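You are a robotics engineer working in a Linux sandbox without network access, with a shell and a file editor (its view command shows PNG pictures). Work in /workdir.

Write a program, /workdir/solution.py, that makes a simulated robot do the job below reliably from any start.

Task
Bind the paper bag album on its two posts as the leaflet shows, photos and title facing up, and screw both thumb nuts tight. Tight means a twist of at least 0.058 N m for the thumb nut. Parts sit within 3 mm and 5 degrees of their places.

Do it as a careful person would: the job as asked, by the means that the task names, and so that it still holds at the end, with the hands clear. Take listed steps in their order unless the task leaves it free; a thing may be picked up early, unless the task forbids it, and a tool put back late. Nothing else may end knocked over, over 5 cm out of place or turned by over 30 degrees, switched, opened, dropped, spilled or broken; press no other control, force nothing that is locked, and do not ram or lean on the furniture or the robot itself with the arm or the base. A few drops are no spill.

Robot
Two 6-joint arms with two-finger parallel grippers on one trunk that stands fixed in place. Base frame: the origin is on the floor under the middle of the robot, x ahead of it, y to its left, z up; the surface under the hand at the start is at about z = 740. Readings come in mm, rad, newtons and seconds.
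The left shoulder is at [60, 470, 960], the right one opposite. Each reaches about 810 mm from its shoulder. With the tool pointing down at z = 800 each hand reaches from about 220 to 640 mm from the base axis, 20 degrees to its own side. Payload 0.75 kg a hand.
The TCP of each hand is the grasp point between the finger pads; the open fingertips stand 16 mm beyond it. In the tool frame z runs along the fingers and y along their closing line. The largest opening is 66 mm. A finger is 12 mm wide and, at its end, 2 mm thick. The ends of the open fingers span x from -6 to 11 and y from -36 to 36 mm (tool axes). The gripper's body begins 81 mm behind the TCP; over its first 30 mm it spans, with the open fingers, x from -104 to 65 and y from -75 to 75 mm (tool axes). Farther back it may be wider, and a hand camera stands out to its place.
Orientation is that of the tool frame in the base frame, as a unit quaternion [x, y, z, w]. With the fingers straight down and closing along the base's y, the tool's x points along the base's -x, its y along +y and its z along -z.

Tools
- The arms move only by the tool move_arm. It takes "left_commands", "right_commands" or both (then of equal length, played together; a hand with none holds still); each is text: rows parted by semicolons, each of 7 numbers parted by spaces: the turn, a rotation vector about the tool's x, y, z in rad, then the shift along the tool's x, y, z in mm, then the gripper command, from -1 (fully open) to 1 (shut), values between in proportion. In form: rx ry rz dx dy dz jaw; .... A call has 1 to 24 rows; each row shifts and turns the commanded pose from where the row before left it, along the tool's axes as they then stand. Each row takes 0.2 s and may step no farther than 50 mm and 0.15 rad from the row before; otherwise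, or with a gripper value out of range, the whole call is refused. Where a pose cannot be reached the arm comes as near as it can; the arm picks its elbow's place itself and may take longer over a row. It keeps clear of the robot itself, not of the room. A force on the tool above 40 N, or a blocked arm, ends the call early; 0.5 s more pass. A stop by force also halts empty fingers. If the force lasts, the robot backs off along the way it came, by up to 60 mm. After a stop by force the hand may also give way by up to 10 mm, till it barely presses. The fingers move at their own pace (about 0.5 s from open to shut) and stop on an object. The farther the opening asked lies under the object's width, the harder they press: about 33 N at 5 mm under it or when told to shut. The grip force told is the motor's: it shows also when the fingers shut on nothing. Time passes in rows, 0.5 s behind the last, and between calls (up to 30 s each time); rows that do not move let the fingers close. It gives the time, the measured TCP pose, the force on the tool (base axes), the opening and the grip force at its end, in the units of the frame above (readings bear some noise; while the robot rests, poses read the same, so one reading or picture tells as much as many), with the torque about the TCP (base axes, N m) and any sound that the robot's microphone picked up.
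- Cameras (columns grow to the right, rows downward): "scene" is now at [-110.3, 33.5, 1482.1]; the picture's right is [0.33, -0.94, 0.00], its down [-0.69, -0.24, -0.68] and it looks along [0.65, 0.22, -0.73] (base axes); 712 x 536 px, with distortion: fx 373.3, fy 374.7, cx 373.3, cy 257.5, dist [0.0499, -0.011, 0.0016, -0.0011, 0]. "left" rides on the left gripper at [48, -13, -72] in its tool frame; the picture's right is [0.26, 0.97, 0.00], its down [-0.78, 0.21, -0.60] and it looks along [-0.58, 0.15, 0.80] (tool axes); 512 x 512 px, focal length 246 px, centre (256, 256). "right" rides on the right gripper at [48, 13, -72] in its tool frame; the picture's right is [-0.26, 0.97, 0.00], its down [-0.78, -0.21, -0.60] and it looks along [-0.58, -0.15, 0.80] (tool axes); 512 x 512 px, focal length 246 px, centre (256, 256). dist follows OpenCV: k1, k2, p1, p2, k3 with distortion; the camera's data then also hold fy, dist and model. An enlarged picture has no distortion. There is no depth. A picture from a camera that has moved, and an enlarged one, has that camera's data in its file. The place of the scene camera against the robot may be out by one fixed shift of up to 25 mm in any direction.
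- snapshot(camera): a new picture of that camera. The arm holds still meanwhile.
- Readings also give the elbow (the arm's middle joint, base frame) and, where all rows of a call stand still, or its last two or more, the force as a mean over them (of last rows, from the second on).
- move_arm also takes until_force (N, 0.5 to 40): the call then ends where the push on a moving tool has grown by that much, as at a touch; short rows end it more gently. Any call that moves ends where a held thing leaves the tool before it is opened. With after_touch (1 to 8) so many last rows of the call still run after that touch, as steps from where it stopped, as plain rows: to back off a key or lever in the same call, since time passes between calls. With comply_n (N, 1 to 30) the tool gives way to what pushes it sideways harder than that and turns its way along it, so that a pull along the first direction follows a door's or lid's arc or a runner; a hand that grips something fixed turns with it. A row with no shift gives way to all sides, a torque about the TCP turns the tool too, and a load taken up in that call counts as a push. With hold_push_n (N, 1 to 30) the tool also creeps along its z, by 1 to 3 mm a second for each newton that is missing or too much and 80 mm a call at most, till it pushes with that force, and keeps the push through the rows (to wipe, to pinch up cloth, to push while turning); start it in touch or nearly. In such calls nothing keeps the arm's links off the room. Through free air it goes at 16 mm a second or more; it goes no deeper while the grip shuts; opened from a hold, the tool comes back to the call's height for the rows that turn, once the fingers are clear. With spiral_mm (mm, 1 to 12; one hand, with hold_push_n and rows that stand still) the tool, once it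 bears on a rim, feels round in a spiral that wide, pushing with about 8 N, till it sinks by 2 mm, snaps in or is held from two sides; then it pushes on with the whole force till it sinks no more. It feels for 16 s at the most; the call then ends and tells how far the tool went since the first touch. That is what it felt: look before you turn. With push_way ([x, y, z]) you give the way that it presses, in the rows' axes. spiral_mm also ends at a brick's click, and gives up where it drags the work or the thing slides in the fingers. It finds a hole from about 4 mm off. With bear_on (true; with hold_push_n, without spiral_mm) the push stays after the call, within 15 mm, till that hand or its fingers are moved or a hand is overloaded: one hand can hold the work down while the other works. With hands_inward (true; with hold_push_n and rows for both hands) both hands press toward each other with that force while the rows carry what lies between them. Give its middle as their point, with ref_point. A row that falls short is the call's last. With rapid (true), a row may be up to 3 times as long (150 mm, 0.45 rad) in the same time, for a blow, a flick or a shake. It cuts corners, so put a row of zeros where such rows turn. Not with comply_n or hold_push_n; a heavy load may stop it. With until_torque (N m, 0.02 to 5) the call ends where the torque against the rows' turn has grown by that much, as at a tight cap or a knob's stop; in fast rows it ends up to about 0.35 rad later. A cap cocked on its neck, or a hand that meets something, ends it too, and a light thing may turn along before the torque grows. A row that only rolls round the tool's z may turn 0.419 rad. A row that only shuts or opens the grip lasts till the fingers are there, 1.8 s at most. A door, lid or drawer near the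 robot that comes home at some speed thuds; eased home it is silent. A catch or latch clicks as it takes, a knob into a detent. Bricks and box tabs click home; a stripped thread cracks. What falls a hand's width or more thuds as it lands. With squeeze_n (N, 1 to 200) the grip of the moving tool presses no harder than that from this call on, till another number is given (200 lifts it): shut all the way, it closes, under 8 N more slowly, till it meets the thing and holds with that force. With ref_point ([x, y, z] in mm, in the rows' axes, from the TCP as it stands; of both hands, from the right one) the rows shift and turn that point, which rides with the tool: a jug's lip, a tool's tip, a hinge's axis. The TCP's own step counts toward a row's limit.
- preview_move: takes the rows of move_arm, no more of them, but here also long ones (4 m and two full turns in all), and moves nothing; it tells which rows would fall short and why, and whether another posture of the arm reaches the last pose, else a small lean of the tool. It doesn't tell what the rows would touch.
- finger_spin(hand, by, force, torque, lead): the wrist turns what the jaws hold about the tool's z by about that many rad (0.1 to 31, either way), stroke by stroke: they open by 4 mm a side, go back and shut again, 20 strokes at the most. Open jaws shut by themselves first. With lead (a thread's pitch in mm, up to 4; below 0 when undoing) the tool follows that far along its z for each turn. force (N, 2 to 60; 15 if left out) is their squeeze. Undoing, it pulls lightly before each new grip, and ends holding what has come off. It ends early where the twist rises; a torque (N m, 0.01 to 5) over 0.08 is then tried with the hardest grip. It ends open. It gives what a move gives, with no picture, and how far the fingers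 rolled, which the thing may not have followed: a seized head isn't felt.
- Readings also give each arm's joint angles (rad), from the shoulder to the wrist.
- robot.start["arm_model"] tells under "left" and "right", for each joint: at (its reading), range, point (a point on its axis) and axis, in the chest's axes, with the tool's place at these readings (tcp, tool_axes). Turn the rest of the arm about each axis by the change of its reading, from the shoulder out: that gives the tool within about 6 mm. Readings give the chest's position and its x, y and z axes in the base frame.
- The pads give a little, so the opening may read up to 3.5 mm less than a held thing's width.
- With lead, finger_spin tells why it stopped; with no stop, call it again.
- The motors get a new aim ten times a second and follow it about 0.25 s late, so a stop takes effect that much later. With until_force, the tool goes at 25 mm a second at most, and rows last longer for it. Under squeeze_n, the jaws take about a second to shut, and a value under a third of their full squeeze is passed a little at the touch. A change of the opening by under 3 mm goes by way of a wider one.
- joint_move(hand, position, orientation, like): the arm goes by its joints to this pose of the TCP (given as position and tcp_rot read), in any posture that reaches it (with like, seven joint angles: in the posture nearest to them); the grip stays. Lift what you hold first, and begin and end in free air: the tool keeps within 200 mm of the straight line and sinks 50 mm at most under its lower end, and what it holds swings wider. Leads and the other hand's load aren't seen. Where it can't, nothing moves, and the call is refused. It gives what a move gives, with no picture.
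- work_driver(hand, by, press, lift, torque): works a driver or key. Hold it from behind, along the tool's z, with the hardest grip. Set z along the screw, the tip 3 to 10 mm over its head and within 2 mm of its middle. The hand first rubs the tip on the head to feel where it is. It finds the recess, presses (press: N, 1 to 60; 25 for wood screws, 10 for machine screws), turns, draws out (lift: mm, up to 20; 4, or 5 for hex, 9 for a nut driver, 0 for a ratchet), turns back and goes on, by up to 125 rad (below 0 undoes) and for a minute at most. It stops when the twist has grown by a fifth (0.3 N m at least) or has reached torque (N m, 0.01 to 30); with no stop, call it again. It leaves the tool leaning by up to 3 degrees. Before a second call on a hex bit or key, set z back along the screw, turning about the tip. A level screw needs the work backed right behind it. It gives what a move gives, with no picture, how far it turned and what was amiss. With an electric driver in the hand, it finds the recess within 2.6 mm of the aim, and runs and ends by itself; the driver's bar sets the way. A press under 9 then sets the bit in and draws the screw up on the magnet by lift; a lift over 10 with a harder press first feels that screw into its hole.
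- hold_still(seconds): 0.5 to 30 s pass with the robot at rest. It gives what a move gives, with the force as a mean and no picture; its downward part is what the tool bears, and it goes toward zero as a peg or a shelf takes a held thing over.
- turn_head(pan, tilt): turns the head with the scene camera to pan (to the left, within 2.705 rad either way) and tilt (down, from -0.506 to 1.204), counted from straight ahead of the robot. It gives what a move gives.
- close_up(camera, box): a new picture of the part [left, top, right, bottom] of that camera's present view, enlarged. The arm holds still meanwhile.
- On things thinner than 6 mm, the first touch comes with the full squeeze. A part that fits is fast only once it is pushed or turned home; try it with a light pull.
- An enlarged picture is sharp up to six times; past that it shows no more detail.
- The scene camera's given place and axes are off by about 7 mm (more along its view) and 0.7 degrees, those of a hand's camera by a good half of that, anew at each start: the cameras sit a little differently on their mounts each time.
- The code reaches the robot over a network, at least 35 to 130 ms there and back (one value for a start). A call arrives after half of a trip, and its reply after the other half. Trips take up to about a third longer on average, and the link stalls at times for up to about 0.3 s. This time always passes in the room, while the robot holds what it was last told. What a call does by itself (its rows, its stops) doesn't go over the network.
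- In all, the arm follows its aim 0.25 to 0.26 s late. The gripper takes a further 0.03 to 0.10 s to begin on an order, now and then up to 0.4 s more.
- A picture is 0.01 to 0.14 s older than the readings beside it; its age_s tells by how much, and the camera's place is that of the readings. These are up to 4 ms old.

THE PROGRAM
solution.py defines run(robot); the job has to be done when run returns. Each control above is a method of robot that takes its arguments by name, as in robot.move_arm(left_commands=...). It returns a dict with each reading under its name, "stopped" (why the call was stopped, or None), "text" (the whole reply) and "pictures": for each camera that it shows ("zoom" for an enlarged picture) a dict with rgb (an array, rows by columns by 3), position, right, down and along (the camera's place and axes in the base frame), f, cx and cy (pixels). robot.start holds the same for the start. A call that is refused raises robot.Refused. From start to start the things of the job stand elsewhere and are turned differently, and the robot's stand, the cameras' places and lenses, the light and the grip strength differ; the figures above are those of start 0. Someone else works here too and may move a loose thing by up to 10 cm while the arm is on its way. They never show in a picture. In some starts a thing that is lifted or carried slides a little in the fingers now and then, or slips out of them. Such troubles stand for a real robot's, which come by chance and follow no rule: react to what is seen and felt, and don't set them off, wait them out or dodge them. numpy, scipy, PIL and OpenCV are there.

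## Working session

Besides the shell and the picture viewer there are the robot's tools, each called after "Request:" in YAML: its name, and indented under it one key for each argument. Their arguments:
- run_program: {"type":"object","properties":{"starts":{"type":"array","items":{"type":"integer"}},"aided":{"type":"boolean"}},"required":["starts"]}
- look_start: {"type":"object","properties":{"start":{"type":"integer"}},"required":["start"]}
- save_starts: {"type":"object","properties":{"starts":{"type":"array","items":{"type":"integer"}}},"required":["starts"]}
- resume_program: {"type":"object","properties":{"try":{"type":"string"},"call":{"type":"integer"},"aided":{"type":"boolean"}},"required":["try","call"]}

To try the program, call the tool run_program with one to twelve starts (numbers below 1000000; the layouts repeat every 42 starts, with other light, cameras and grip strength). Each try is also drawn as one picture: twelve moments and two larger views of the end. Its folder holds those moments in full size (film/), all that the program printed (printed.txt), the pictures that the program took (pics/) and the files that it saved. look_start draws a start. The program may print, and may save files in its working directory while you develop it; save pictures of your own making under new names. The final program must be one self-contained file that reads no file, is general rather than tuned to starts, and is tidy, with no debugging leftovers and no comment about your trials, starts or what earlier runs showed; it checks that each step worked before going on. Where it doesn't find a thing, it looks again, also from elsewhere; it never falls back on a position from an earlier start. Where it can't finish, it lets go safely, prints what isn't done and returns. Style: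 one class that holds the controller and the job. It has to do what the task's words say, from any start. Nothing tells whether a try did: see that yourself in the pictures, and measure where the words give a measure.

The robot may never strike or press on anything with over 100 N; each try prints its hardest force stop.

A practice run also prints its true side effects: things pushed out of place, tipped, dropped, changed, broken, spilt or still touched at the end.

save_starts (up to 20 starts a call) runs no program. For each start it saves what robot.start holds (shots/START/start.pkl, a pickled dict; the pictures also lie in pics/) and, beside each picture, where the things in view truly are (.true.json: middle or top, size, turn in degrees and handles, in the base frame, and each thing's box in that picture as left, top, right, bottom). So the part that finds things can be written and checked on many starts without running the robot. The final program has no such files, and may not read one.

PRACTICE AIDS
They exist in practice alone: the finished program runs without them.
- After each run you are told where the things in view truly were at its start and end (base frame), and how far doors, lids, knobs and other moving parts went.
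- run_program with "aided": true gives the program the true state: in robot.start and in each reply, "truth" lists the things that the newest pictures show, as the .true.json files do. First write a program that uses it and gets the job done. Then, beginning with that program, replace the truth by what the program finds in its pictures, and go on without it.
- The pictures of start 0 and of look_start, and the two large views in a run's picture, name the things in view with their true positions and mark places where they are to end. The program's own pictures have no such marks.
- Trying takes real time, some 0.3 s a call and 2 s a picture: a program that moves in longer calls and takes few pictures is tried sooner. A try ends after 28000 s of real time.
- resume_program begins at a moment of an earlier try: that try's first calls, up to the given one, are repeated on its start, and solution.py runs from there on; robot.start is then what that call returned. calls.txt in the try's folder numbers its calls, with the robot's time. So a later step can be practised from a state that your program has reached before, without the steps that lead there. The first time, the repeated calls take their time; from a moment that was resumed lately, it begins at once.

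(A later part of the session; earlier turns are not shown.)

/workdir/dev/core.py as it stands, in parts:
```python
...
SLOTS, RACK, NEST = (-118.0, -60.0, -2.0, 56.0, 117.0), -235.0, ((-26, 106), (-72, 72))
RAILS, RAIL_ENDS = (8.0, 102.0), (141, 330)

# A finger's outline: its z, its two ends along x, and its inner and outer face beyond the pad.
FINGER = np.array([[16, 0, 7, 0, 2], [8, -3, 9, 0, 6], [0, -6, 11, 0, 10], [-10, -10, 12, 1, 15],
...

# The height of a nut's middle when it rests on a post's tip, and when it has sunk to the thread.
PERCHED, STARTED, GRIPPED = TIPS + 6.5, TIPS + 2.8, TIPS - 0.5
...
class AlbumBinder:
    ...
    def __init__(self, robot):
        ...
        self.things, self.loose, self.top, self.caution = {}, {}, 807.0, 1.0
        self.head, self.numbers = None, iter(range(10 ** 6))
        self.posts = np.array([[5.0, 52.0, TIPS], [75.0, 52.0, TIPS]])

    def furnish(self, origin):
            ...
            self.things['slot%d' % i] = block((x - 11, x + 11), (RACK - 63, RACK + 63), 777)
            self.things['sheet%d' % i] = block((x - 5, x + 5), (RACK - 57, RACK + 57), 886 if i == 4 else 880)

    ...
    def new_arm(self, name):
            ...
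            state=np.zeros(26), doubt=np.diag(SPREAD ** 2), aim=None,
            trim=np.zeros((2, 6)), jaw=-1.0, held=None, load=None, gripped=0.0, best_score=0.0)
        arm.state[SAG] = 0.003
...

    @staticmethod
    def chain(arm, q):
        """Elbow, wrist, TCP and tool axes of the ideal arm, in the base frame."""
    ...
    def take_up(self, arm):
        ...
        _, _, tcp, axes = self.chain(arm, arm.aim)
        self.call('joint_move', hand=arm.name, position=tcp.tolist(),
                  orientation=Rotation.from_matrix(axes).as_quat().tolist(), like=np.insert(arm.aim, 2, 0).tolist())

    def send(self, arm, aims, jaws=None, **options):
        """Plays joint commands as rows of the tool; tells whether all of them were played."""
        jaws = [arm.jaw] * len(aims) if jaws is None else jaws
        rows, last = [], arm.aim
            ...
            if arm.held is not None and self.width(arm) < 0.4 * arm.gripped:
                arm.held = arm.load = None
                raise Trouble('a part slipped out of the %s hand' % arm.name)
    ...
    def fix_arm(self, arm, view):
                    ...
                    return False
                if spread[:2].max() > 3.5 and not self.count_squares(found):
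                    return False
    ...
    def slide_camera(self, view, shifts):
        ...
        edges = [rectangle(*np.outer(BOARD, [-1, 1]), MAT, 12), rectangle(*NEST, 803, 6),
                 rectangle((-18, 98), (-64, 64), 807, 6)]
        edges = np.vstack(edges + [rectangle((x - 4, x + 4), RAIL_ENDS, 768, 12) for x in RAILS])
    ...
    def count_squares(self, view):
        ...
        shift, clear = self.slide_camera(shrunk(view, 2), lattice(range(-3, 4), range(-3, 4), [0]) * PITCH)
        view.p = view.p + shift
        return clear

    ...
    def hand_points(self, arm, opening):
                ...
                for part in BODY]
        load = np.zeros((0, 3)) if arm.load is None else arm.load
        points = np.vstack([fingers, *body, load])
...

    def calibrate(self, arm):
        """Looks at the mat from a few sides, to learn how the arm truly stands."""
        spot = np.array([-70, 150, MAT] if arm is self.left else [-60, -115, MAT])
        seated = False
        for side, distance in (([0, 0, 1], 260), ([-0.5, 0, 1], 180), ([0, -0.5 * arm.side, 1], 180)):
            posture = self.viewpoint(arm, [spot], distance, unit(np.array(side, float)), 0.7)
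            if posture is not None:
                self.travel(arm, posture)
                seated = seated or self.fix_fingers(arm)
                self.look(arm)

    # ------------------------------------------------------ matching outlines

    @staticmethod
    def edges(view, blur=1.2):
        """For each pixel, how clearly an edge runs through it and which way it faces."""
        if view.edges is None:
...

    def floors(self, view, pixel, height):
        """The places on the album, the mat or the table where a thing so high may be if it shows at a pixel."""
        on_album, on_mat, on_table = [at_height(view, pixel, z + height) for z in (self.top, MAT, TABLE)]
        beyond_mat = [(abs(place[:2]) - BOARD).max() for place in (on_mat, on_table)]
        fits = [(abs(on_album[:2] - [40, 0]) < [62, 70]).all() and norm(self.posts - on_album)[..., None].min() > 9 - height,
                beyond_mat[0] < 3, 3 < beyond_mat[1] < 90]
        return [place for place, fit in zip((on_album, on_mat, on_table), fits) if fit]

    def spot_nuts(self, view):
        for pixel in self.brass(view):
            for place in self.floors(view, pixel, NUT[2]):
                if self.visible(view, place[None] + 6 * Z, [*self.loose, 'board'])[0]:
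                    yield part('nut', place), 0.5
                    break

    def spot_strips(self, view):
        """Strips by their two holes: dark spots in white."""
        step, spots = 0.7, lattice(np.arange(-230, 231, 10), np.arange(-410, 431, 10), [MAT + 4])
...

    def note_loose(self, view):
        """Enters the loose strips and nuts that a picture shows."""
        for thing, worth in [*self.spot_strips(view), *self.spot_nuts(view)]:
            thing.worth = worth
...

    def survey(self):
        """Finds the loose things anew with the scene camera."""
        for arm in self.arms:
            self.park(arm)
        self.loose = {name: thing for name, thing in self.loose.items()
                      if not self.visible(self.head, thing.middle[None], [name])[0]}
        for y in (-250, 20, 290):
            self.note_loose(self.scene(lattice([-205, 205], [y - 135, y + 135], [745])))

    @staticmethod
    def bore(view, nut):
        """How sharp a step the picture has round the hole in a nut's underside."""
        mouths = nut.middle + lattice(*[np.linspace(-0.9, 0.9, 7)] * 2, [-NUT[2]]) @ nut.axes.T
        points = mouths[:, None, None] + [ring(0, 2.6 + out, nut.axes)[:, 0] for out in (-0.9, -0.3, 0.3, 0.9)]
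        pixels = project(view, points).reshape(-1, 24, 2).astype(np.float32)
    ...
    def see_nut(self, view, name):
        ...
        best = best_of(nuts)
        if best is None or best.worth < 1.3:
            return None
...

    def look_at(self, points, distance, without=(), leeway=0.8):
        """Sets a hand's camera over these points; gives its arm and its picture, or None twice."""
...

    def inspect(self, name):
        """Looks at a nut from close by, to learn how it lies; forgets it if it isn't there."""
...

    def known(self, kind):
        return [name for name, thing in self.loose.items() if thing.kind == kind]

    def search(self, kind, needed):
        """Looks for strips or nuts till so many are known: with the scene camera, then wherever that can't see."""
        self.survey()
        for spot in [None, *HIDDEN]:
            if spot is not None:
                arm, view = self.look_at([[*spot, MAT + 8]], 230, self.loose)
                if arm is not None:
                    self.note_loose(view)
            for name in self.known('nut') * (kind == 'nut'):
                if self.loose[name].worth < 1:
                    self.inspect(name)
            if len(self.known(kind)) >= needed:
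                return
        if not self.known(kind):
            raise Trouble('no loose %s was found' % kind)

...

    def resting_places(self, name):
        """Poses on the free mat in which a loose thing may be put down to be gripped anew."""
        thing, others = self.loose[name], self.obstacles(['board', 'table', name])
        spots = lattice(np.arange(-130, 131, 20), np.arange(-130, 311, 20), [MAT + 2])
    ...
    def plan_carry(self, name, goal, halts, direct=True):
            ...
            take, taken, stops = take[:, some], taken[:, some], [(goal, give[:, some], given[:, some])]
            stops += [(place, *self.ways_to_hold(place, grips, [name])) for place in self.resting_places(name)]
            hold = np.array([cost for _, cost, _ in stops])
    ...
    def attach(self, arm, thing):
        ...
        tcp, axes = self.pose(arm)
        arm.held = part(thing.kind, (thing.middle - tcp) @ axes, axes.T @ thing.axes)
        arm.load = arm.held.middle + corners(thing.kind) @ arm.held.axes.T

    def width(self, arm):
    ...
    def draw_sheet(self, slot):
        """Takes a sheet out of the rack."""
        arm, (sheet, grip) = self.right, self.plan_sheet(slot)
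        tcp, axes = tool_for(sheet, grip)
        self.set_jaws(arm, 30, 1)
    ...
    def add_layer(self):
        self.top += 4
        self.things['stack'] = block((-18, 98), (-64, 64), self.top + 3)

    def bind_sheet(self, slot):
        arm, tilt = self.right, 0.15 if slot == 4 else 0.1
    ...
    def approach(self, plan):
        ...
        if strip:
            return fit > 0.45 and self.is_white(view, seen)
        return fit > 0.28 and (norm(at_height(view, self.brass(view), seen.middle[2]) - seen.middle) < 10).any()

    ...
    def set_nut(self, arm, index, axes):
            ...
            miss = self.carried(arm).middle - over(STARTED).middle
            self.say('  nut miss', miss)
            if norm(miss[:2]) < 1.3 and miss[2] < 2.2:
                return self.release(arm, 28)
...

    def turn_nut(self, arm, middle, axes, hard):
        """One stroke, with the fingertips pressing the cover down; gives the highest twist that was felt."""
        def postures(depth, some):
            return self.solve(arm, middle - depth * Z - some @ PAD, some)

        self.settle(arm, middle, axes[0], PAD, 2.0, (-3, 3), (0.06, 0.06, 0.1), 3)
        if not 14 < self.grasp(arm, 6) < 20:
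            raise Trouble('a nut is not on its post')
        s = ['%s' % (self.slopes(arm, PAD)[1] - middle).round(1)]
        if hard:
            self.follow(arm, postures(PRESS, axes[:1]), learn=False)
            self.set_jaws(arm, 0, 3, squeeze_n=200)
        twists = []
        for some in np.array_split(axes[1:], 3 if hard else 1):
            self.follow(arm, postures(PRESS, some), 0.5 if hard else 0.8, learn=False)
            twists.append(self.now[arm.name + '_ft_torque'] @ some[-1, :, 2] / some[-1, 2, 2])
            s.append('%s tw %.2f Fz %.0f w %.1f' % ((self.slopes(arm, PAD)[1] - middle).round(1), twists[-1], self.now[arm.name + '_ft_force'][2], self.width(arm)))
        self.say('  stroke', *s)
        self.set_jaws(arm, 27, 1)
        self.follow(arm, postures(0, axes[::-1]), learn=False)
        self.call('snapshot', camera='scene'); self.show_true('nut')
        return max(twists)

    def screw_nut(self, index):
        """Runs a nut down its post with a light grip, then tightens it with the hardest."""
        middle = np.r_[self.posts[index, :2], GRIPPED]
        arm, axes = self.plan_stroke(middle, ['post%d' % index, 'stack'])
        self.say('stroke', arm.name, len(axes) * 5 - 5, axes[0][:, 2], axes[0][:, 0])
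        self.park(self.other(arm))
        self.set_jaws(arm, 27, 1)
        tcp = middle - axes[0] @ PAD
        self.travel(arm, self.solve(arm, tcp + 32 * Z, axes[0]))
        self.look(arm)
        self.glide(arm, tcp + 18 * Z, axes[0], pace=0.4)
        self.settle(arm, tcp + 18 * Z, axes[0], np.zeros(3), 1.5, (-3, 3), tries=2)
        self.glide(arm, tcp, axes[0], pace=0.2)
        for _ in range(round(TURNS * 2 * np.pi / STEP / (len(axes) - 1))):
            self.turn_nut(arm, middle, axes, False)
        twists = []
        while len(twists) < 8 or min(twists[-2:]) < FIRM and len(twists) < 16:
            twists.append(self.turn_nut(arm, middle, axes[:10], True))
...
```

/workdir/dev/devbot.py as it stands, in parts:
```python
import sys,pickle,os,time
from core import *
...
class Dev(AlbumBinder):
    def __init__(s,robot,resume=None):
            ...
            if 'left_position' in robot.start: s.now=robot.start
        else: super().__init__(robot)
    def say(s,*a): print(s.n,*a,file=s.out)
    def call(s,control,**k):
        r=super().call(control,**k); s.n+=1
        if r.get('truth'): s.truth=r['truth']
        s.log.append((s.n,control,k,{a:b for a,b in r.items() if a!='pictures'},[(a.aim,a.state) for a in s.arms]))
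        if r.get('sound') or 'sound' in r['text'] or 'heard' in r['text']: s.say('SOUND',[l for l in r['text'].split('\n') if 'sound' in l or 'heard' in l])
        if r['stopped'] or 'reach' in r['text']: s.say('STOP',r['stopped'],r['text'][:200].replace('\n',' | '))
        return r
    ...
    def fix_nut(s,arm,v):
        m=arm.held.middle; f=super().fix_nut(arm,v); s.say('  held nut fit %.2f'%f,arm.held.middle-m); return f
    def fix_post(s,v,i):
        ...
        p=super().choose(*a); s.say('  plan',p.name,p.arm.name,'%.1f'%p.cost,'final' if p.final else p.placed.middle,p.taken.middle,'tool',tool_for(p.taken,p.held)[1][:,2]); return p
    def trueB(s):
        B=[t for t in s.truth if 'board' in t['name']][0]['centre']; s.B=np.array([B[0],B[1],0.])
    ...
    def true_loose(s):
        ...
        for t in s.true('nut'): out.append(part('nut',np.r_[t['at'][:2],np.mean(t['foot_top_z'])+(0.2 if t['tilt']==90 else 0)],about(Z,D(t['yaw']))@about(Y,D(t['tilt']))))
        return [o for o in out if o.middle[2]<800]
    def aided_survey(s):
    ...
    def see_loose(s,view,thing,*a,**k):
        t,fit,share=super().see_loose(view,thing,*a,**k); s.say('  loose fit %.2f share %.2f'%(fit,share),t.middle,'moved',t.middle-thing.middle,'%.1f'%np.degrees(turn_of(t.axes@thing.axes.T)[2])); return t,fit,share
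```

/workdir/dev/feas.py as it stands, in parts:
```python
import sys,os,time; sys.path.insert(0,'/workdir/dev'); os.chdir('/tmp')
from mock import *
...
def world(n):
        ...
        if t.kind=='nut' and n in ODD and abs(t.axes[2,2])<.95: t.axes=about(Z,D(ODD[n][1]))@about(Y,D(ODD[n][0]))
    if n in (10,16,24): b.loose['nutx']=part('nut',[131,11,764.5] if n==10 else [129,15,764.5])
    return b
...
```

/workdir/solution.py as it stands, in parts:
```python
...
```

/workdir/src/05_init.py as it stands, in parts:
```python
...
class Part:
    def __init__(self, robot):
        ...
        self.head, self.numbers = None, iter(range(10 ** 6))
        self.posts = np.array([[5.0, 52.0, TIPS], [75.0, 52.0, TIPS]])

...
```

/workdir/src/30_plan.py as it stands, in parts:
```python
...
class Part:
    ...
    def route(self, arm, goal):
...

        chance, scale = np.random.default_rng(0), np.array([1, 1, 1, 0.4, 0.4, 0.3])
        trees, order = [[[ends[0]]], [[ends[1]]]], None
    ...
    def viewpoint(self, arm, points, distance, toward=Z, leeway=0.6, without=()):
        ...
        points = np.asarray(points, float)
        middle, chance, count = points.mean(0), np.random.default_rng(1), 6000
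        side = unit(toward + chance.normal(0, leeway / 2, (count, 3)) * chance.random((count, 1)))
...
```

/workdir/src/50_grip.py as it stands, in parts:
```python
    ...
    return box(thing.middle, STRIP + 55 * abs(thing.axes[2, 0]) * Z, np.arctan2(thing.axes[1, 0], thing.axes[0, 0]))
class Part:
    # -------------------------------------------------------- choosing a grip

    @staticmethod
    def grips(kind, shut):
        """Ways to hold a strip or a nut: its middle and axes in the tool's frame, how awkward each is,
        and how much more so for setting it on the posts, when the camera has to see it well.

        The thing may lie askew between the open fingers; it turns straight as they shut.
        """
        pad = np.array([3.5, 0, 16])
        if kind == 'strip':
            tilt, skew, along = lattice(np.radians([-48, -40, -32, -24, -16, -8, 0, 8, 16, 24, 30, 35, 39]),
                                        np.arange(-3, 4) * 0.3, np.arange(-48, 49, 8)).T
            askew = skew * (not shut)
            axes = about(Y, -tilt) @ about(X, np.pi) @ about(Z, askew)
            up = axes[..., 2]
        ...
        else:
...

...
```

```bash
cd /workdir; python3 - <<'E'
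def sub(p,old,new,cnt=1):
    t=open(p).read(); assert t.count(old)>=1,(p,old); open(p,'w').write(t.replace(old,new) if cnt==0 else t.replace(old,new,cnt))
def cut(p,a,b,new):
    t=open(p).read(); i=t.index(a); j=t.index(b,i) if b else len(t); open(p,'w').write(t[:i]+new+t[j:])
# arm
sub('src/10_arm.py',"""        self.call('joint_move', hand=arm.name, position=tcp.tolist(),
                  orientation=Rotation.from_matrix(axes).as_quat().tolist(), like=np.insert(arm.aim, 2, 0).tolist())
""","""        try:
            self.call('joint_move', hand=arm.name, position=tcp.tolist(),
                      orientation=Rotation.from_matrix(axes).as_quat().tolist(), like=np.insert(arm.aim, 2, 0).tolist())
        except self.robot.Refused:
            arm.aim = q
""")
# see
sub('src/20_see.py',"if spread[:2].max() > 3.5 and not self.count_squares(found):","if spread[:2].max() > 3.5 and not self.count_squares(found) and spread[:2].max() > 5:")
sub('src/20_see.py',"        view.p = view.p + shift\n","        view.p = view.p + shift * clear\n")
cut('src/30_plan.py','    def calibrate',None,'''    def calibrate(self, arm):
        """Looks at the mat from a few sides, to learn how the arm truly stands."""
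        spot = np.array([-70, 150, MAT] if arm is self.left else [-60, -115, MAT])
        seated, fixes = False, 0
        for x, y, distance, aside in ((0, 0, 260, 0), (-0.5, 0, 180, 0), (0, 0.5, 180, 0), (0, 0.3, 320, 80),
                                      (-0.4, 0.4, 240, 60), (0.2, 0, 200, 110), (-0.3, 0, 330, 30)):
            posture = self.viewpoint(arm, [spot + aside * arm.side * Y], distance, unit(np.array([x, -y * arm.side, 1])), 0.7)
            if posture is not None:
                self.travel(arm, posture)
                seated = seated or self.fix_fingers(arm)
                fixes += self.look(arm).fixed
            if seated and fixes >= 3:
                return
        if not fixes:
            raise Trouble('the %s camera did not see the mat' % arm.name)
''')
# survey
cut('src/45_survey.py','    def floors','    def spot_strips','''    def floors(self, view, pixel, height):
        """The places on the album, the mat or the table where a thing so high may be if it shows at a pixel."""
        on_album, on_mat, on_table = [at_height(view, pixel, z + height) for z in (self.top, MAT, TABLE)]
        beyond_mat = [(abs(place[:2]) - BOARD).max() for place in (on_mat, on_table)]
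        fits = [(abs(on_album[:2] - [40, 0]) < [62, 70]).all() and norm((self.posts - on_album)[:, :2]).min() > 11,
                beyond_mat[0] < 3 and distances(on_mat, self.things['nest']) > 2, 3 < beyond_mat[1] < 90]
        return [place for place, fit in zip((on_album, on_mat, on_table), fits) if fit]

    def spot_nuts(self, view, ceiling):
        for pixel in self.brass(view):
            for place in self.floors(view, pixel, NUT[2]):
                if self.visible(view, place[None] + 6 * Z, [*self.loose, 'board'])[0]:
                    if place[2] < ceiling:
                        yield part('nut', place), 0.5
                    break

''')
sub('src/45_survey.py','''    def note_loose(self, view):
        """Enters the loose strips and nuts that a picture shows."""
        for thing, worth in [*self.spot_strips(view), *self.spot_nuts(view)]:''','''    def note_loose(self, view, ceiling=800):
        """Enters the loose strips and nuts that a picture shows; higher than the ceiling, brass may be print."""
        for thing, worth in [*self.spot_strips(view), *self.spot_nuts(view, ceiling)]:''')
cut('src/45_survey.py','    def survey','    @staticmethod\n    def bore','''    def survey(self):
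        """Finds the loose things anew with the scene camera."""
        for arm in self.arms:
            self.park(arm)
        inspected = [self.loose[name] for name in self.known('nut')]
        self.loose = {name: thing for name, thing in self.loose.items()
                      if not self.visible(self.head, thing.middle[None], [name])[0]}
        for y in (-250, 20, 290):
            self.note_loose(self.scene(lattice([-205, 205], [y - 135, y + 135], [745])))
        for name, thing in self.loose.items():
            if thing.kind == 'nut':
                self.loose[name] = next((nut for nut in inspected if norm(nut.middle - thing.middle) < 5), thing)

''')
sub('src/45_survey.py',"if best is None or best.worth < 1.3:","if best is None or best.worth < (1.4 if best.floor > 800 else 1.3):")
cut('src/45_survey.py','    def look_at','    def inspect','''    def look_at(self, points, distance, without=(), toward=Z):
        """Sets a hand's camera before these points; gives its arm and its picture, or None twice."""
        for arm in sorted(self.arms, key=lambda arm: norm(np.mean(points, 0) + arm.state[ORIGIN] - arm.shoulder)):
            self.park(self.other(arm))
            posture = self.viewpoint(arm, points, distance, toward, 0.8, without)
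            if posture is not None:
                self.travel(arm, posture)
                return arm, self.look(arm)
        return None, None

''')
cut('src/45_survey.py','    def known',None,'''    def known(self, kind):
        """The names of the loose strips, or of the nuts that have been inspected."""
        return [name for name, thing in self.loose.items() if thing.kind == kind and (kind == 'strip' or thing.worth > 1)]

    def search(self, kind, needed):
        """Looks for strips or nuts till so many are known: with the scene camera, then wherever that can't see."""
        self.survey()
        for spot in [None, *[[x, y, MAT + 8] for x, y in HIDDEN], [40, 0, self.top + 8]]:
            if spot is not None:
                arm, view = self.look_at([spot], 230, self.loose)
                if arm is not None:
                    self.note_loose(view, spot[2] + 20)
            for name, thing in list(self.loose.items()):
                if kind == thing.kind == 'nut' and thing.worth < 1:
                    self.inspect(name)
            if len(self.known(kind)) >= needed:
                return
''')
sub('src/50_grip.py','''    def resting_places(self, name):
        """Poses on the free mat in which a loose thing may be put down to be gripped anew."""
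        thing, others = self.loose[name], self.obstacles(['board', 'table', name])''','''    def resting_places(self, thing, name=None):
        """Poses on the free mat in which a loose thing may be put down to be gripped anew."""
        others = self.obstacles(['board', 'table', name])''')
sub('src/50_grip.py',"self.resting_places(name)]","self.resting_places(thing, name)]")
sub('src/60_hold.py','''        arm.held = part(thing.kind, (thing.middle - tcp) @ axes, axes.T @ thing.axes)
        arm.load = arm.held.middle + corners(thing.kind) @ arm.held.axes.T
''','''        arm.held = part(thing.kind, (thing.middle - tcp) @ axes, axes.T @ thing.axes)
''')
sub('src/60_hold.py',"arm.held = arm.load = None","arm.held = None")
sub('src/10_arm.py',"arm.held = arm.load = None","arm.held = None")
sub('src/10_arm.py',"held=None, load=None,","held=None,")
sub('src/30_plan.py',"load = np.zeros((0, 3)) if arm.load is None else arm.load","load = np.zeros((0, 3)) if arm.held is None else arm.held.middle + corners(arm.held.kind) @ arm.held.axes.T")
# sheets
cut('src/70_sheets.py','    def bind_sheet',None,'''    def return_sheet(self):
        """Stands the held sheet back in its slot."""
        arm = self.right
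        tcp, axes = tool_for(self.plan_sheet(self.drawn)[0], arm.held)
        self.travel(arm, self.solve(arm, tcp + 45 * Z, axes))
        self.look(arm)
        self.settle(arm, tcp + 25 * Z, axes, np.zeros(3), 0.8, (-2, 5))
        self.glide(arm, tcp + 2 * Z, axes, pace=0.2)
        self.ungrasp(arm, 30)
        self.glide(arm, tcp - 50 * axes[:, 2], axes, pace=0.4)
        self.things['sheet%d' % self.drawn] = standing(self.drawn)

    def bind_sheet(self, slot, again):
        arm, (kind, tilt) = self.right, ('cover', 0.15) if slot == 4 else ('page', 0.1)
        if again and self.watch_posts() == kind:
            return self.add_layer()
        if arm.held is None:
            self.draw_sheet(slot)
        tcp, axes = tool_for(self.seat('sheet', TIPS + 24, tilt), arm.held)
        self.travel(arm, self.solve(arm, tcp - 14 * Y, axes))
        self.look(self.left)
        self.fix_load(arm, self.left, 25)
        self.thread(arm, self.left, tilt)
        self.ungrasp(arm, 14)
        tcp, axes = self.pose(arm)
        self.glide(arm, tcp - 45 * axes[:, 2], axes, pace=0.4)
        if self.fix_posts(self.left) != kind:
            raise Trouble('the %s does not lie on the posts' % kind)
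        self.add_layer()
''')
sub('src/70_sheets.py','''        arm, (sheet, grip) = self.right, self.plan_sheet(slot)
''','''        if 'sheet%d' % slot not in self.things:
            raise Trouble('a sheet was lost on its way')
        arm, (sheet, grip), self.drawn = self.right, self.plan_sheet(slot), slot
''')
sub('src/70_sheets.py',"self.things['stack'] = block((-18, 98), (-64, 64), self.top + 3)","self.things['stack'] = block(*ALBUM, self.top + 3)")
sub('src/20_see.py',"rectangle((-18, 98), (-64, 64), 807, 6)","rectangle(*ALBUM, 807, 6)")
sub('src/05_init.py',"""RAILS, RAIL_ENDS = (8.0, 102.0), (141, 330)
#FUNC
""","""ALBUM, RAILS, RAIL_ENDS = ((-18, 98), (-64, 64)), (8.0, 102.0), (141, 330)
#FUNC
def standing(slot):
    \"\"\"A box round the sheet in a slot of the rack.\"\"\"
    return block((SLOTS[slot] - 5, SLOTS[slot] + 5), (RACK - 57, RACK + 57), 886 if slot == 4 else 880)
""")
sub('src/05_init.py',"block((x - 5, x + 5), (RACK - 57, RACK + 57), 886 if i == 4 else 880)","standing(i)")
sub('src/05_init.py',"self.head, self.numbers = None,","self.head, self.slots, self.drawn, self.numbers = None, None, None,")
open('src/75_loose.py','w').write('''#FUNC
class Part:
    # ----------------------------------------------------------- loose things

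    def choose(self, names, goal, direct=True):
        """The plan for the one of these loose things that is easiest to bring to a goal, if need be by a tight way."""
        for halts, self.caution, dearest in ((0, 1.0, 10), (2, 1.0, 1e3), (2, 0.2, 1e3), (2, -0.6, 1e3))[not direct:]:
            plans = [self.plan_carry(name, goal, halts, direct) for name in names]
            self.caution, plan = 1.0, min(plans, key=lambda plan: plan.cost)
            if plan.cost < dearest:
                return plan
        raise Trouble('no %s can be reached' % goal.kind)

    def approach(self, plan):
        """Brings the open hand over a loose thing and looks whether it still lies there."""
        arm, strip = plan.arm, plan.taken.kind == 'strip'
        self.park(self.other(arm))
        self.set_jaws(arm, plan.opening, 1)
        tcp, axes = tool_for(plan.taken, plan.wide)
        self.travel(arm, self.solve(arm, tcp + 35 * Z, axes))
        self.look(arm)
        view = self.zoom(arm, self.outline_of(self.eye(arm), plan.taken)[:, 0], 12)
        seen, fit, share = self.see_loose(view, plan.taken, 5 if strip else 3, 0.06 * strip, [plan.name])
        if share < 0.3:
            return True
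        plan.taken = seen
        if strip:
            return fit > 0.45 and self.is_white(view, seen)
        return fit > 0.28 and (norm(at_height(view, self.brass(view), seen.middle[2]) - seen.middle) < 10).any()

    def take(self, plan):
        """Grips a loose thing and lifts it; tells whether it is held."""
        arm, thing, point = plan.arm, plan.taken, plan.wide.middle
        tcp, axes = tool_for(thing, plan.wide)
        self.glide(arm, tcp + 16 * Z, axes, pace=0.4)
        self.settle(arm, thing.middle + 16 * Z, axes, point, 1.5, (-4, 4), tries=2)
        self.glide(arm, tcp + 2 * Z, axes, pace=0.2)
        self.settle(arm, thing.middle, axes, point, 1.5, (0, 6), (0.04, 0.04, 0.03), tries=2)
        self.sink(arm, point, self.slopes(arm, point)[1][2] - thing.middle[2] + (thing.kind == 'strip'))
        if not 12 < self.grasp(arm, 14) < 23:
            self.release(arm, plan.opening)
            return False
        self.attach(arm, thing)
        middle = plan.shut.middle + (arm.held.middle - point) * [1, 0, 1]
        arm.held = part(thing.kind, middle, arm.held.axes @ plan.wide.axes.T @ plan.shut.axes)
        self.glide(arm, tcp + (35 if tcp[2] < 800 else max(880 - tcp[2], 25)) * Z, axes, pace=0.4)
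        return True

    def release(self, arm, width):
        """Opens the fingers and lifts them clear."""
        self.ungrasp(arm, width)
        tcp, _ = self.pose(arm)
        self.glide(arm, tcp + (35 if tcp[2] < 800 else max(890 - tcp[2], 25)) * Z, pace=0.5)

    def put_down(self, arm, place):
        tcp, axes = tool_for(place, arm.held)
        self.travel(arm, self.solve(arm, tcp + 35 * Z, axes))
        self.look(arm)
        self.glide(arm, tcp + 3 * Z, axes, pace=0.3)
        self.lower(arm, place.middle[2] - 0.5)
        self.release(arm, 26)

    def put_aside(self, arm):
        """Lays the held strip or nut on the free mat, wherever that is handiest."""
        grip = SimpleNamespace(middle=arm.held.middle[None], axes=arm.held.axes[None], opening=np.array([26.0]))
        found, side, held, arm.held = [], int(arm is self.right), arm.held, None
        for place in self.resting_places(changed(held, axes=DOWN @ held.axes)):
            cost, axes = self.ways_to_hold(changed(place, middle=place.middle + 2 * Z), grip, [])
            found.append((cost[side, 0], changed(place, axes=axes[side, 0])))
        arm.held, (cost, place) = held, min(found, key=lambda each: each[0])
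        if not np.isfinite(cost):
            raise Trouble('there is no place to put a %s down' % held.kind)
        self.put_down(arm, place)

    def carry(self, plan):
        """Takes a loose thing and, if the plan is only a first leg, puts it down again; tells whether it is held."""
        try:
            taken = self.approach(plan) and self.take(plan)
        finally:
            del self.loose[plan.name]
        if taken and not plan.final:
            self.put_down(plan.arm, plan.placed)
        return plan.arm.held is not None

    def fetch(self, goal, needed):
        """Takes a strip or a nut in a grip that suits the goal; gives the arm and the pose to give the thing there."""
        for attempt in range(8):
            if attempt or len(self.known(goal.kind)) < needed:
                self.search(goal.kind, needed)
            if not self.known(goal.kind):
                raise Trouble('no loose %s was found' % goal.kind)
            plan = self.choose(self.known(goal.kind), goal)
            if self.carry(plan):
                return plan.arm, plan.placed
        raise Trouble('no %s could be taken' % goal.kind)

    def free_nuts(self, again):
        """Moves to the open mat any nut that the grown album would put out of reach."""
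        goal = part('nut', [*self.posts[1, :2], STARTED])
        for _ in range(4):
            self.search('nut', 2)
            self.things['stack'] = block(*ALBUM, 846)
            hemmed = [name for name in self.known('nut') if self.plan_carry(name, goal, 2).cost > 20]
            del self.things['stack']
            hemmed = [name for name in hemmed if self.loose[name].middle[0] > NEST[0][1]]
            if not hemmed:
                return
            self.carry(self.choose(hemmed, goal, direct=False))

    def bind_strip(self, needed, again):
        if again and self.watch_posts() == 'strip':
            return self.add_layer()
        arm, placed = self.fetch(self.seat('strip', TIPS - 4), needed)
        if placed.axes[0, 0] < 0:
            arm.held.axes = arm.held.axes @ about(Z, np.pi)
        self.travel(arm, self.solve(arm, *tool_for(self.seat('strip', TIPS + 16), arm.held)))
        self.look(arm)
        self.thread(arm, arm, 0)
        self.glide(arm, *tool_for(self.seat('strip', min(self.top + 8, TIPS - 6)), arm.held), pace=0.25, learn=False)
        self.release(arm, 24)
        if arm is self.right:
            self.park(arm)
        if self.watch_posts() != 'strip':
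            raise Trouble('a strip does not lie on the posts')
        self.add_layer()
''')
p='src/80_nuts.py'
cut(p,"# The height of a nut's middle","#FUNC","""# The height of a nut's middle when it rests on a post's tip, when it has sunk to the thread, and when it is tight.
PERCHED, STARTED, SEATED, LEAD = TIPS + 6.5, TIPS + 2.8, TIPS - 2.3, 0.8
# While it is turned: the pads' height, how much lower they are told to go, the strokes' step and a twist that is ample.
GRIPPED, PRESS, STEP, FIRM = TIPS - 0.5, 11.0, np.pi / 36, 0.15
""")
sub(p,"        return fit\n","")
sub(p,"            self.say('  nut miss', miss)\n","")
cut(p,'    def turn_nut',None,'''    def turn_nut(self, arm, middle, axes, hard):
        """One stroke, with the fingertips pressing the cover down; gives the highest twist that was felt."""
        def postures(depth, some):
            return self.solve(arm, middle - depth * Z - some @ PAD, some)

        self.settle(arm, middle, axes[0], PAD, 2.0, (-3, 3), (0.06, 0.06, 0.1), 3)
        if not 14 < self.grasp(arm, 6) < 20:
            raise Trouble('a nut is not on its post')
        depth, twists = PRESS + 3 * hard, []
        if hard:
            self.follow(arm, postures(depth, axes[:1]), learn=False)
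            self.set_jaws(arm, 0, 3, squeeze_n=200)
        for some in np.array_split(axes[1:], 3 if hard else 1):
            self.follow(arm, postures(depth, some), 0.5 if hard else 0.8, learn=False)
            twists.append(self.now[arm.name + '_ft_torque'] @ some[-1, :, 2] / some[-1, 2, 2])
        self.set_jaws(arm, 27, 1)
        self.follow(arm, postures(0, axes[::-1]), learn=False)
        return max(twists)

    def screw_nut(self, index, turns):
        """Runs a nut down its post with a light grip, then turns it with the hardest; tells whether it came fast."""
        middle = np.r_[self.posts[index, :2], GRIPPED]
        arm, axes = self.plan_stroke(middle, ['post%d' % index, 'stack'])
        self.park(self.other(arm))
        self.set_jaws(arm, 27, 1)
        tcp = middle - axes[0] @ PAD
        self.travel(arm, self.solve(arm, tcp + 32 * Z, axes[0]))
        self.look(arm)
        self.glide(arm, tcp + 18 * Z, axes[0], pace=0.4)
        self.settle(arm, tcp + 18 * Z, axes[0], np.zeros(3), 1.5, (-3, 3), tries=2)
        self.glide(arm, tcp, axes[0], pace=0.2)
        for _ in range(round(turns * 2 * np.pi / STEP / (len(axes) - 1))):
            self.turn_nut(arm, middle, axes, False)
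        firm = []
        while len(firm) < 24 and not (sum(firm[-4:]) >= 3 and firm[-1]):
            firm.append(self.turn_nut(arm, middle, axes[:10], True) >= FIRM)
        self.release(arm, 27)
        return sum(firm) >= 3

    def nut_height(self, index):
        """The height of the nut on a post, as a slanting look shows it; None if there is no nut."""
        nut = part('nut', [*self.posts[index, :2], SEATED + 2])
        arm, _ = self.look_at([nut.middle + 7 * Z], 150, ['post0', 'post1'], unit(Z + 0.9 * Y))
        if arm is None:
            raise Trouble('a post cannot be looked at')
        view, heights = shrunk(self.zoom(arm, [nut.middle], 25), 2), np.arange(SEATED - 3, PERCHED + 3, 0.4)
        fits = [self.sightings(view, self.outline_of(view, guess), guess.middle, 0.5, 1)[1].sum()
                for guess in (changed(nut, middle=np.r_[nut.middle[:2], z]) for z in heights)]
        return heights[np.argmax(fits)] if max(fits) > 0.3 else None

    def fasten(self, index, again):
        """Puts a nut on a post and screws it tight."""
        height = self.nut_height(index) if again else None
        if height is None:
            arm, placed = self.fetch(part('nut', [*self.posts[index, :2], STARTED]), 1 + index)
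            self.set_nut(arm, index, placed.axes)
            height = STARTED
        self.things['post%d' % index] = box([*self.posts[index, :2], TIPS], [9, 9, 10])
        firm = self.screw_nut(index, (height - SEATED) / LEAD + 0.6)
        height = self.nut_height(index)
        if not firm or height is None or height > SEATED + 2.5:
            raise Trouble('a nut did not come tight')
''')
open('src/90_job.py','w').write('''#FUNC
class Part:
    # ----------------------------------------------------------------- the job

    def prepare(self, again):
        """Finds the board and what lies on it, and learns how the arms stand to it."""
        if self.slots is None:
            self.things = {'table': block((200, 900), (-900, 900), 890)}
            for arm in self.arms:
                arm.state[ORIGIN] = 0
                self.take_up(arm)
            for arm in self.arms:
                self.park(arm)
            origin = self.find_board()
            for arm in self.arms:
                arm.state[ORIGIN] = origin
            self.furnish(origin)
            self.slots = self.order_of_slots()
        self.survey()
        for arm in (self.right, self.left):
            self.park(self.other(arm))
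            self.calibrate(arm)

    def draw_back(self):
        """Lifts the hands into free air, lays aside a strip or a nut that they hold, and parks them."""
        for arm in self.arms:
            if arm.held is None and arm.jaw > 0.9:
                self.ungrasp(arm, 27)
            tcp, _ = self.pose(arm)
            if tcp[2] < 890 or arm.held is not None and arm.held.kind == 'sheet':
                self.glide(arm, tcp + np.clip(900 - tcp[2], 45, 60) * Z, pace=0.3, learn=False)
        for arm in sorted(self.arms, key=lambda arm: arm.held is not None):
            if arm.held is not None and arm.held.kind != 'sheet':
                self.put_aside(arm)
            self.park(arm)

    def achieve(self, step, *arguments):
        """Does a step; after a mishap it draws back, and the step looks how far it has got and goes on."""
        for again in range(5):
            try:
                if again:
                    self.draw_back()
                return step(*arguments, again)
            except Exception:
                if again == 4:
                    raise

    def let_go(self):
        """Leaves both hands empty and clear of the work."""
        self.draw_back()
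        if self.right.held is not None:
            self.return_sheet()
            self.park(self.right)

    def work(self):
        steps = [('finding the parts', self.prepare), ('finding the nuts', self.free_nuts)]
        for i, colour in enumerate(PAGES):
            steps += [('the %s page' % colour, self.bind_sheet, i), ('spacer strip %d' % (i + 1), self.bind_strip, 4 - i)]
        steps += [('the front cover', self.bind_sheet, 4), ('the far nut', self.fasten, 1), ('the near nut', self.fasten, 0)]
        try:
            while steps:
                self.achieve(*steps[0][1:])
                del steps[0]
        except Exception as trouble:
            print('Not done: %s (%s).' % (', '.join(step[0] for step in steps), trouble))
        try:
            self.let_go()
        except Exception as trouble:
            print('The hands could not be brought clear (%s).' % trouble)
#TAIL
def run(robot):
    AlbumBinder(robot).work()
''')
sub('src/70_sheets.py','''    def bind_sheet(self, slot, again):
        arm, (kind, tilt) = self.right, ('cover', 0.15) if slot == 4 else ('page', 0.1)
        if again and self.watch_posts() == kind:''','''    def bind_sheet(self, number, again):
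        arm, slot, (kind, tilt) = self.right, self.slots[number], ('cover', 0.15) if number == 4 else ('page', 0.1)
        if (again or not number) and self.watch_posts() == kind:''')
E
python3 dev/build.py; python3 -c "
import sys; sys.path.insert(0,'dev'); import core"; wc -l dev/core.py
```

```text
1835 dev/core.py
```

```bash
cd /workdir; cat > dev/ed.py <<'E'
def sub(p,old,new,cnt=1):
    p='/workdir/'+p; t=open(p).read(); assert t.count(old)>=1,(p,old); open(p,'w').write(t.replace(old,new) if cnt==0 else t.replace(old,new,cnt))
def cut(p,a,b,new):
    p='/workdir/'+p; t=open(p).read(); i=t.index(a); j=t.index(b,i) if b else len(t); open(p,'w').write(t[:i]+new+t[j:])
E
python3 - <<'E'
import sys; sys.path.insert(0,'dev')
from ed import *
sub('src/75_loose.py',"""                return plan
        raise Trouble('no %s can be reached' % goal.kind)
""","""                return plan
        return None
""")
sub('src/75_loose.py',"plan = 1.0, min(plans, key=lambda plan: plan.cost)\n            if plan.cost < dearest:","plan = 1.0, min(plans, key=lambda plan: plan.cost, default=None)\n            if plan is not None and plan.cost < dearest:")
sub('src/75_loose.py',"""            if not self.known(goal.kind):
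                raise Trouble('no loose %s was found' % goal.kind)
            plan = self.choose(self.known(goal.kind), goal)
""","""            plan = self.choose(self.known(goal.kind), goal)
            if plan is None:
                raise Trouble('no loose %s was found within reach' % goal.kind)
""")
cut('src/75_loose.py',"            self.things['stack'] = block(*ALBUM, 846)","    def bind_strip",'''            self.things['stack'] = block(*ALBUM, 846)
            hemmed = [name for name in self.known('nut')
                      if self.loose[name].middle[0] > NEST[0][1] and self.plan_carry(name, goal, 2).cost > 14]
            del self.things['stack']
            plan = self.choose(hemmed, goal, direct=False)
            if plan is None:
                return
            self.carry(plan)

''')
sub('src/75_loose.py',"""        try:
            taken = self.approach(plan) and self.take(plan)
        finally:
            del self.loose[plan.name]
""","""        self.misses += 1
        try:
            taken = self.approach(plan) and self.take(plan)
        finally:
            del self.loose[plan.name]
        self.misses *= not taken
""")
sub('src/50_grip.py',"take, give = take + shut.awkward, give + shut.blind","take = take + shut.awkward + 2 * max(self.misses - 1, 0) * self.chance.random(take.shape)\n        give = give + shut.blind")
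sub('src/05_init.py',"        self.posts = np.array(","        self.chance, self.misses = np.random.default_rng(0), 0\n        self.posts = np.array(")
sub('src/30_plan.py',"chance, scale = np.random.default_rng(0),","chance, scale = self.chance,")
sub('src/30_plan.py',"points.mean(0), np.random.default_rng(1), 6000","points.mean(0), self.chance, 6000")
sub('src/45_survey.py',"self.note_loose(view, spot[2] + 20)","self.note_loose(view, spot[2] + 20 if kind == 'nut' else 800)")
cut('src/80_nuts.py',"        view, heights = shrunk(","    def fasten",'''        view = shrunk(self.zoom(arm, [nut.middle], 25), 2)
        pixels, fit = self.sightings(view, self.outline_of(view, nut), nut.middle, 6, 1)
        if fit.sum() < 0.3:
            return None
        way = rays(view, pixels[0])
        middle = view.p + way * ((nut.middle - view.p)[:2] @ way[:2]) / (way[:2] @ way[:2])
        return middle[2] if norm((middle - nut.middle)[:2]) < 3 else None

''')
p='dev/devbot.py'
sub(p,"        m=arm.held.middle; f=super().fix_nut(arm,v); s.say('  held nut fit %.2f'%f,arm.held.middle-m); return f","        m=arm.held.middle; super().fix_nut(arm,v); s.say('  held nut',arm.held.middle-m,'rel',(s.carried(arm).middle-s.posts).ravel())")
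cut(p,"    def choose","    def trueB","""    def choose(s,*a,**k):
        p=super().choose(*a,**k)
        if p: s.say('  plan',p.name,p.arm.name,'%.1f'%p.cost,'final' if p.final else p.placed.middle,p.taken.middle,'tool',tool_for(p.taken,p.wide)[1][:,2],'skew %.2f'%norm(turn_of(p.wide.axes.T@p.shut.axes)))
        return p
    def achieve(s,step,*a):
        def logged(*a):
            s.say('STEP',step.__name__,a,'t',s.now['t'],'real %.0f'%(time.time()-s.t0))
            try: return step(*a)
            except Exception as e:
                s.say('TROUBLE',repr(e),' < '.join('%s:%d'%(f.name,f.lineno) for f in traceback.extract_tb(e.__traceback__)[:0:-1] if 'core' in f.filename)); s.scene_zoom([0,0,790],330); s.dump(); s.save(); raise
        super().achieve(logged,*a); s.check(step.__name__+''.join(map(str,a)))
    def draw_back(s):
        try: super().draw_back()
        except Exception as e: s.say('TROUBLE in draw_back',repr(e),' < '.join('%s:%d'%(f.name,f.lineno) for f in traceback.extract_tb(e.__traceback__)[:0:-1] if 'core' in f.filename)); raise
    def dump(s):
        if s.truth: s.say('  TRUTH',*['%s%s y%d t%d;'%(t['name'].split()[-1],t['at'].astype(int).tolist(),t['yaw'],t['tilt']) for t in s.true('') if 'board' not in t['name']])
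    def turn_nut(s,arm,middle,axes,hard):
        s.quiet=True
        try: t=super().turn_nut(arm,middle,axes,hard)
        finally: s.quiet=False
        if hard: s.say('  hard %.2f'%t,s.slopes(arm,PAD)[1]-middle)
        return t
    def plan_stroke(s,*a):
        arm,axes=super().plan_stroke(*a); s.say('  stroke',arm.name,len(axes)*5-5,axes[0][:,2]); return arm,axes
    def nut_height(s,i):
        h=super().nut_height(i); s.say('  nut height',h,s.lastfit)
        if s.truth: s.say('  TRUE',[(t['at'].tolist(),t['foot_top_z'],t['tilt']) for n in ('nut','back cover') for t in s.true(n) if t['at'][2]>790])
        return h
    def sightings(s,*a):
        r=super().sightings(*a); s.lastfit=r[1]; return r
    def approach(s,plan):
        s.loud=True
        try: r=super().approach(plan)
        finally: s.loud=False
        if not r: s.say('  NOT THERE'); s.dump()
        return r
    def take(s,plan):
        r=super().take(plan)
        if not r: s.say('  MISSED'); s.dump()
        return r
""")
sub(p,"t,fit,share=super().see_loose(view,thing,*a,**k); s.say(","t,fit,share=super().see_loose(view,thing,*a,**k); s.loud and s.say(")
sub(p,"    def say(s,*a): print(s.n,*a,file=s.out)","    quiet=loud=False; lastfit=None; limit=1150\n    def say(s,*a): s.quiet or print(s.n,*a,file=s.out)")
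sub(p,"        r=super().call(control,**k); s.n+=1","        if s.n>s.limit: s.quiet=False; s.say('GIVE UP'); s.save(); raise SystemExit\n        r=super().call(control,**k); s.n+=1")
sub(p,"import sys,pickle,os,time","import sys,pickle,os,time,traceback")
sub(p,"        else: super().__init__(robot)\n","        else: super().__init__(robot)\n        s.t0=time.time()\n        if s.truth and not resume: s.B=np.zeros(3); any('board' in t['name'] for t in s.truth) and s.trueB()\n")
sub(p,"        return [o for o in out if o.middle[2]<800]","        return [changed(o,worth=2) for o in out if o.middle[2]<800]")
sub(p,"        if r['stopped'] or 'reach' in r['text']: s.say(","        if r['stopped'] or 'reach' in r['text']: s.quiet=False; s.say(")
sub(p,"or 'heard' in r['text']: s.say(","or 'heard' in r['text']: s.quiet=False; s.say(")
sub('dev/feas.py',"b.loose['nutx']=part('nut',[131,11,764.5] if n==10 else [129,15,764.5])","b.loose['nutx']=changed(part('nut',[131,11,764.5] if n==10 else [129,15,764.5]),worth=2)")
E
python3 dev/build.py; cat > dev/full.py <<'E'
import sys; sys.path.insert(0,'/workdir/dev')
from devbot import *
def run(robot):
    b=Dev(robot); b.work(); b.scene_zoom([40,0,830],110); b.dump(); b.check('end')
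E
cp dev/full.py solution.py; cat > /tmp/dry.py <<'E'
import sys; sys.path.insert(0,'/workdir/dev')
from feas import *
n=int(sys.argv[1]); b=world(n); b.slots=[3,0,2,1,4]; M=type(b)
M.survey=lambda s:None; M.search=lambda s,*a:None; M.calibrate=lambda s,a:[s.park(x) for x in s.arms]
M.approach=lambda s,p:(s.park(s.other(p.arm)),s.set_jaws(p.arm,p.opening),s.travel(p.arm,s.solve(p.arm,tool_for(p.taken,p.wide)[0]+35*Z,tool_for(p.taken,p.wide)[1])),True)[-1]
M.fix_posts=lambda s,a:'cover' if s.top==807 and s.drawn is None or s.drawn==4 else 'page' if (s.top-807)%8==0 else 'strip'
M.fix_post=M.fix_nut=lambda *a:None; M.turn_nut=lambda *a:1; M.dump=M.save=lambda s:0
M.nut_height=lambda s,i:(s.look_at([[*s.posts[i,:2],857]],150,['post0','post1'],unit(Z+.9*Y))[0].name,848)[1]
pd=M.put_down
def put(s,a,p): pd(s,a,p); s.loose[p.kind+'%d'%(next(s.numbers)+50)]=changed(p,worth=2)
M.put_down=put
M.say=lambda s,*a:print(s.n,*a) if a[0][:4] in('TROU','  pl','  st') else 0
b.work(); print('calls',b.n)
E
(timeout 500 python3 /tmp/dry.py 16 > /tmp/f1.txt 2>&1 & timeout 500 python3 /tmp/dry.py 27 > /tmp/f2.txt 2>&1; wait); cut -c1-200 /tmp/f1.txt /tmp/f2.txt | head -50
```

```text
2   plan nutx left 20.6 [-130.   -10.   764.5] [129.   15.  764.5] tool [ 0.16 -0.37 -0.92] skew 0.38
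25   plan strip1 left 0.9 final [-49. 292. 760.] tool [-0.13  0.25 -0.96] skew 0.00
52   plan strip2 left 0.9 final [-137.  205.  760.] tool [-0.11  0.25 -0.96] skew 0.00
79   plan strip3 left 0.9 final [-52.  90. 760.] tool [ 0.27  0.04 -0.96] skew 0.00
106   plan strip0 left 0.9 final [-115. -121.  760.] tool [ 0.27 -0.06 -0.96] skew 0.00
133   plan nut4 left 0.8 final [ 71.  119.  764.5] tool [ 0.05 -0.5  -0.87] skew 0.00
167 TROUBLE RuntimeError('a nut did not go onto its post') set_nut:1687 < fasten:1765
174   stroke left 90 [ 0.34  0.06 -0.94]
180   plan nut50 left 0.8 final [-130.   -10.   764.5] tool [ 0.38  0.32 -0.87] skew 0.00
213 TROUBLE RuntimeError('a nut did not go onto its post') set_nut:1687 < fasten:1765
220   stroke left 90 [ 0.2   0.28 -0.94]
calls 228
14   plan strip0 left 0.9 final [-24. 262. 760.] tool [-0.02 -0.27 -0.96] skew 0.00
41   plan strip2 left 0.9 final [ 53. 189. 760.] tool [-0.15 -0.23 -0.96] skew 0.00
68   plan strip3 left 0.9 final [-128.  253.  760.] tool [-0.2  -0.19 -0.96] skew 0.00
95   plan strip1 right 25.6 [ -30. -130.  760.] [ 145. -100.  760.] tool [ 0.39  0.42 -0.82] skew 0.60
107   plan strip50 left 1.8 final [ -30. -130.  760.] tool [ 0.38 -0.16 -0.91] skew 0.00
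134   plan nut4 left 0.8 final [-121.    -9.   764.5] tool [-0.24 -0.44 -0.87] skew 0.00
168 TROUBLE RuntimeError('a nut did not go onto its post') set_nut:1687 < fasten:1765
175   stroke left 90 [ 0.34  0.06 -0.94]
181   plan nut5 left 0.8 final [-19.   87.  764.5] tool [-0.2  -0.46 -0.87] skew 0.00
214 TROUBLE RuntimeError('a nut did not go onto its post') set_nut:1687 < fasten:1765
221   stroke left 90 [ 0.2   0.28 -0.94]
calls 229
```

```bash
cd /workdir; cp /tmp/dry.py dev/dry2.py
```

```text
(no output)
```

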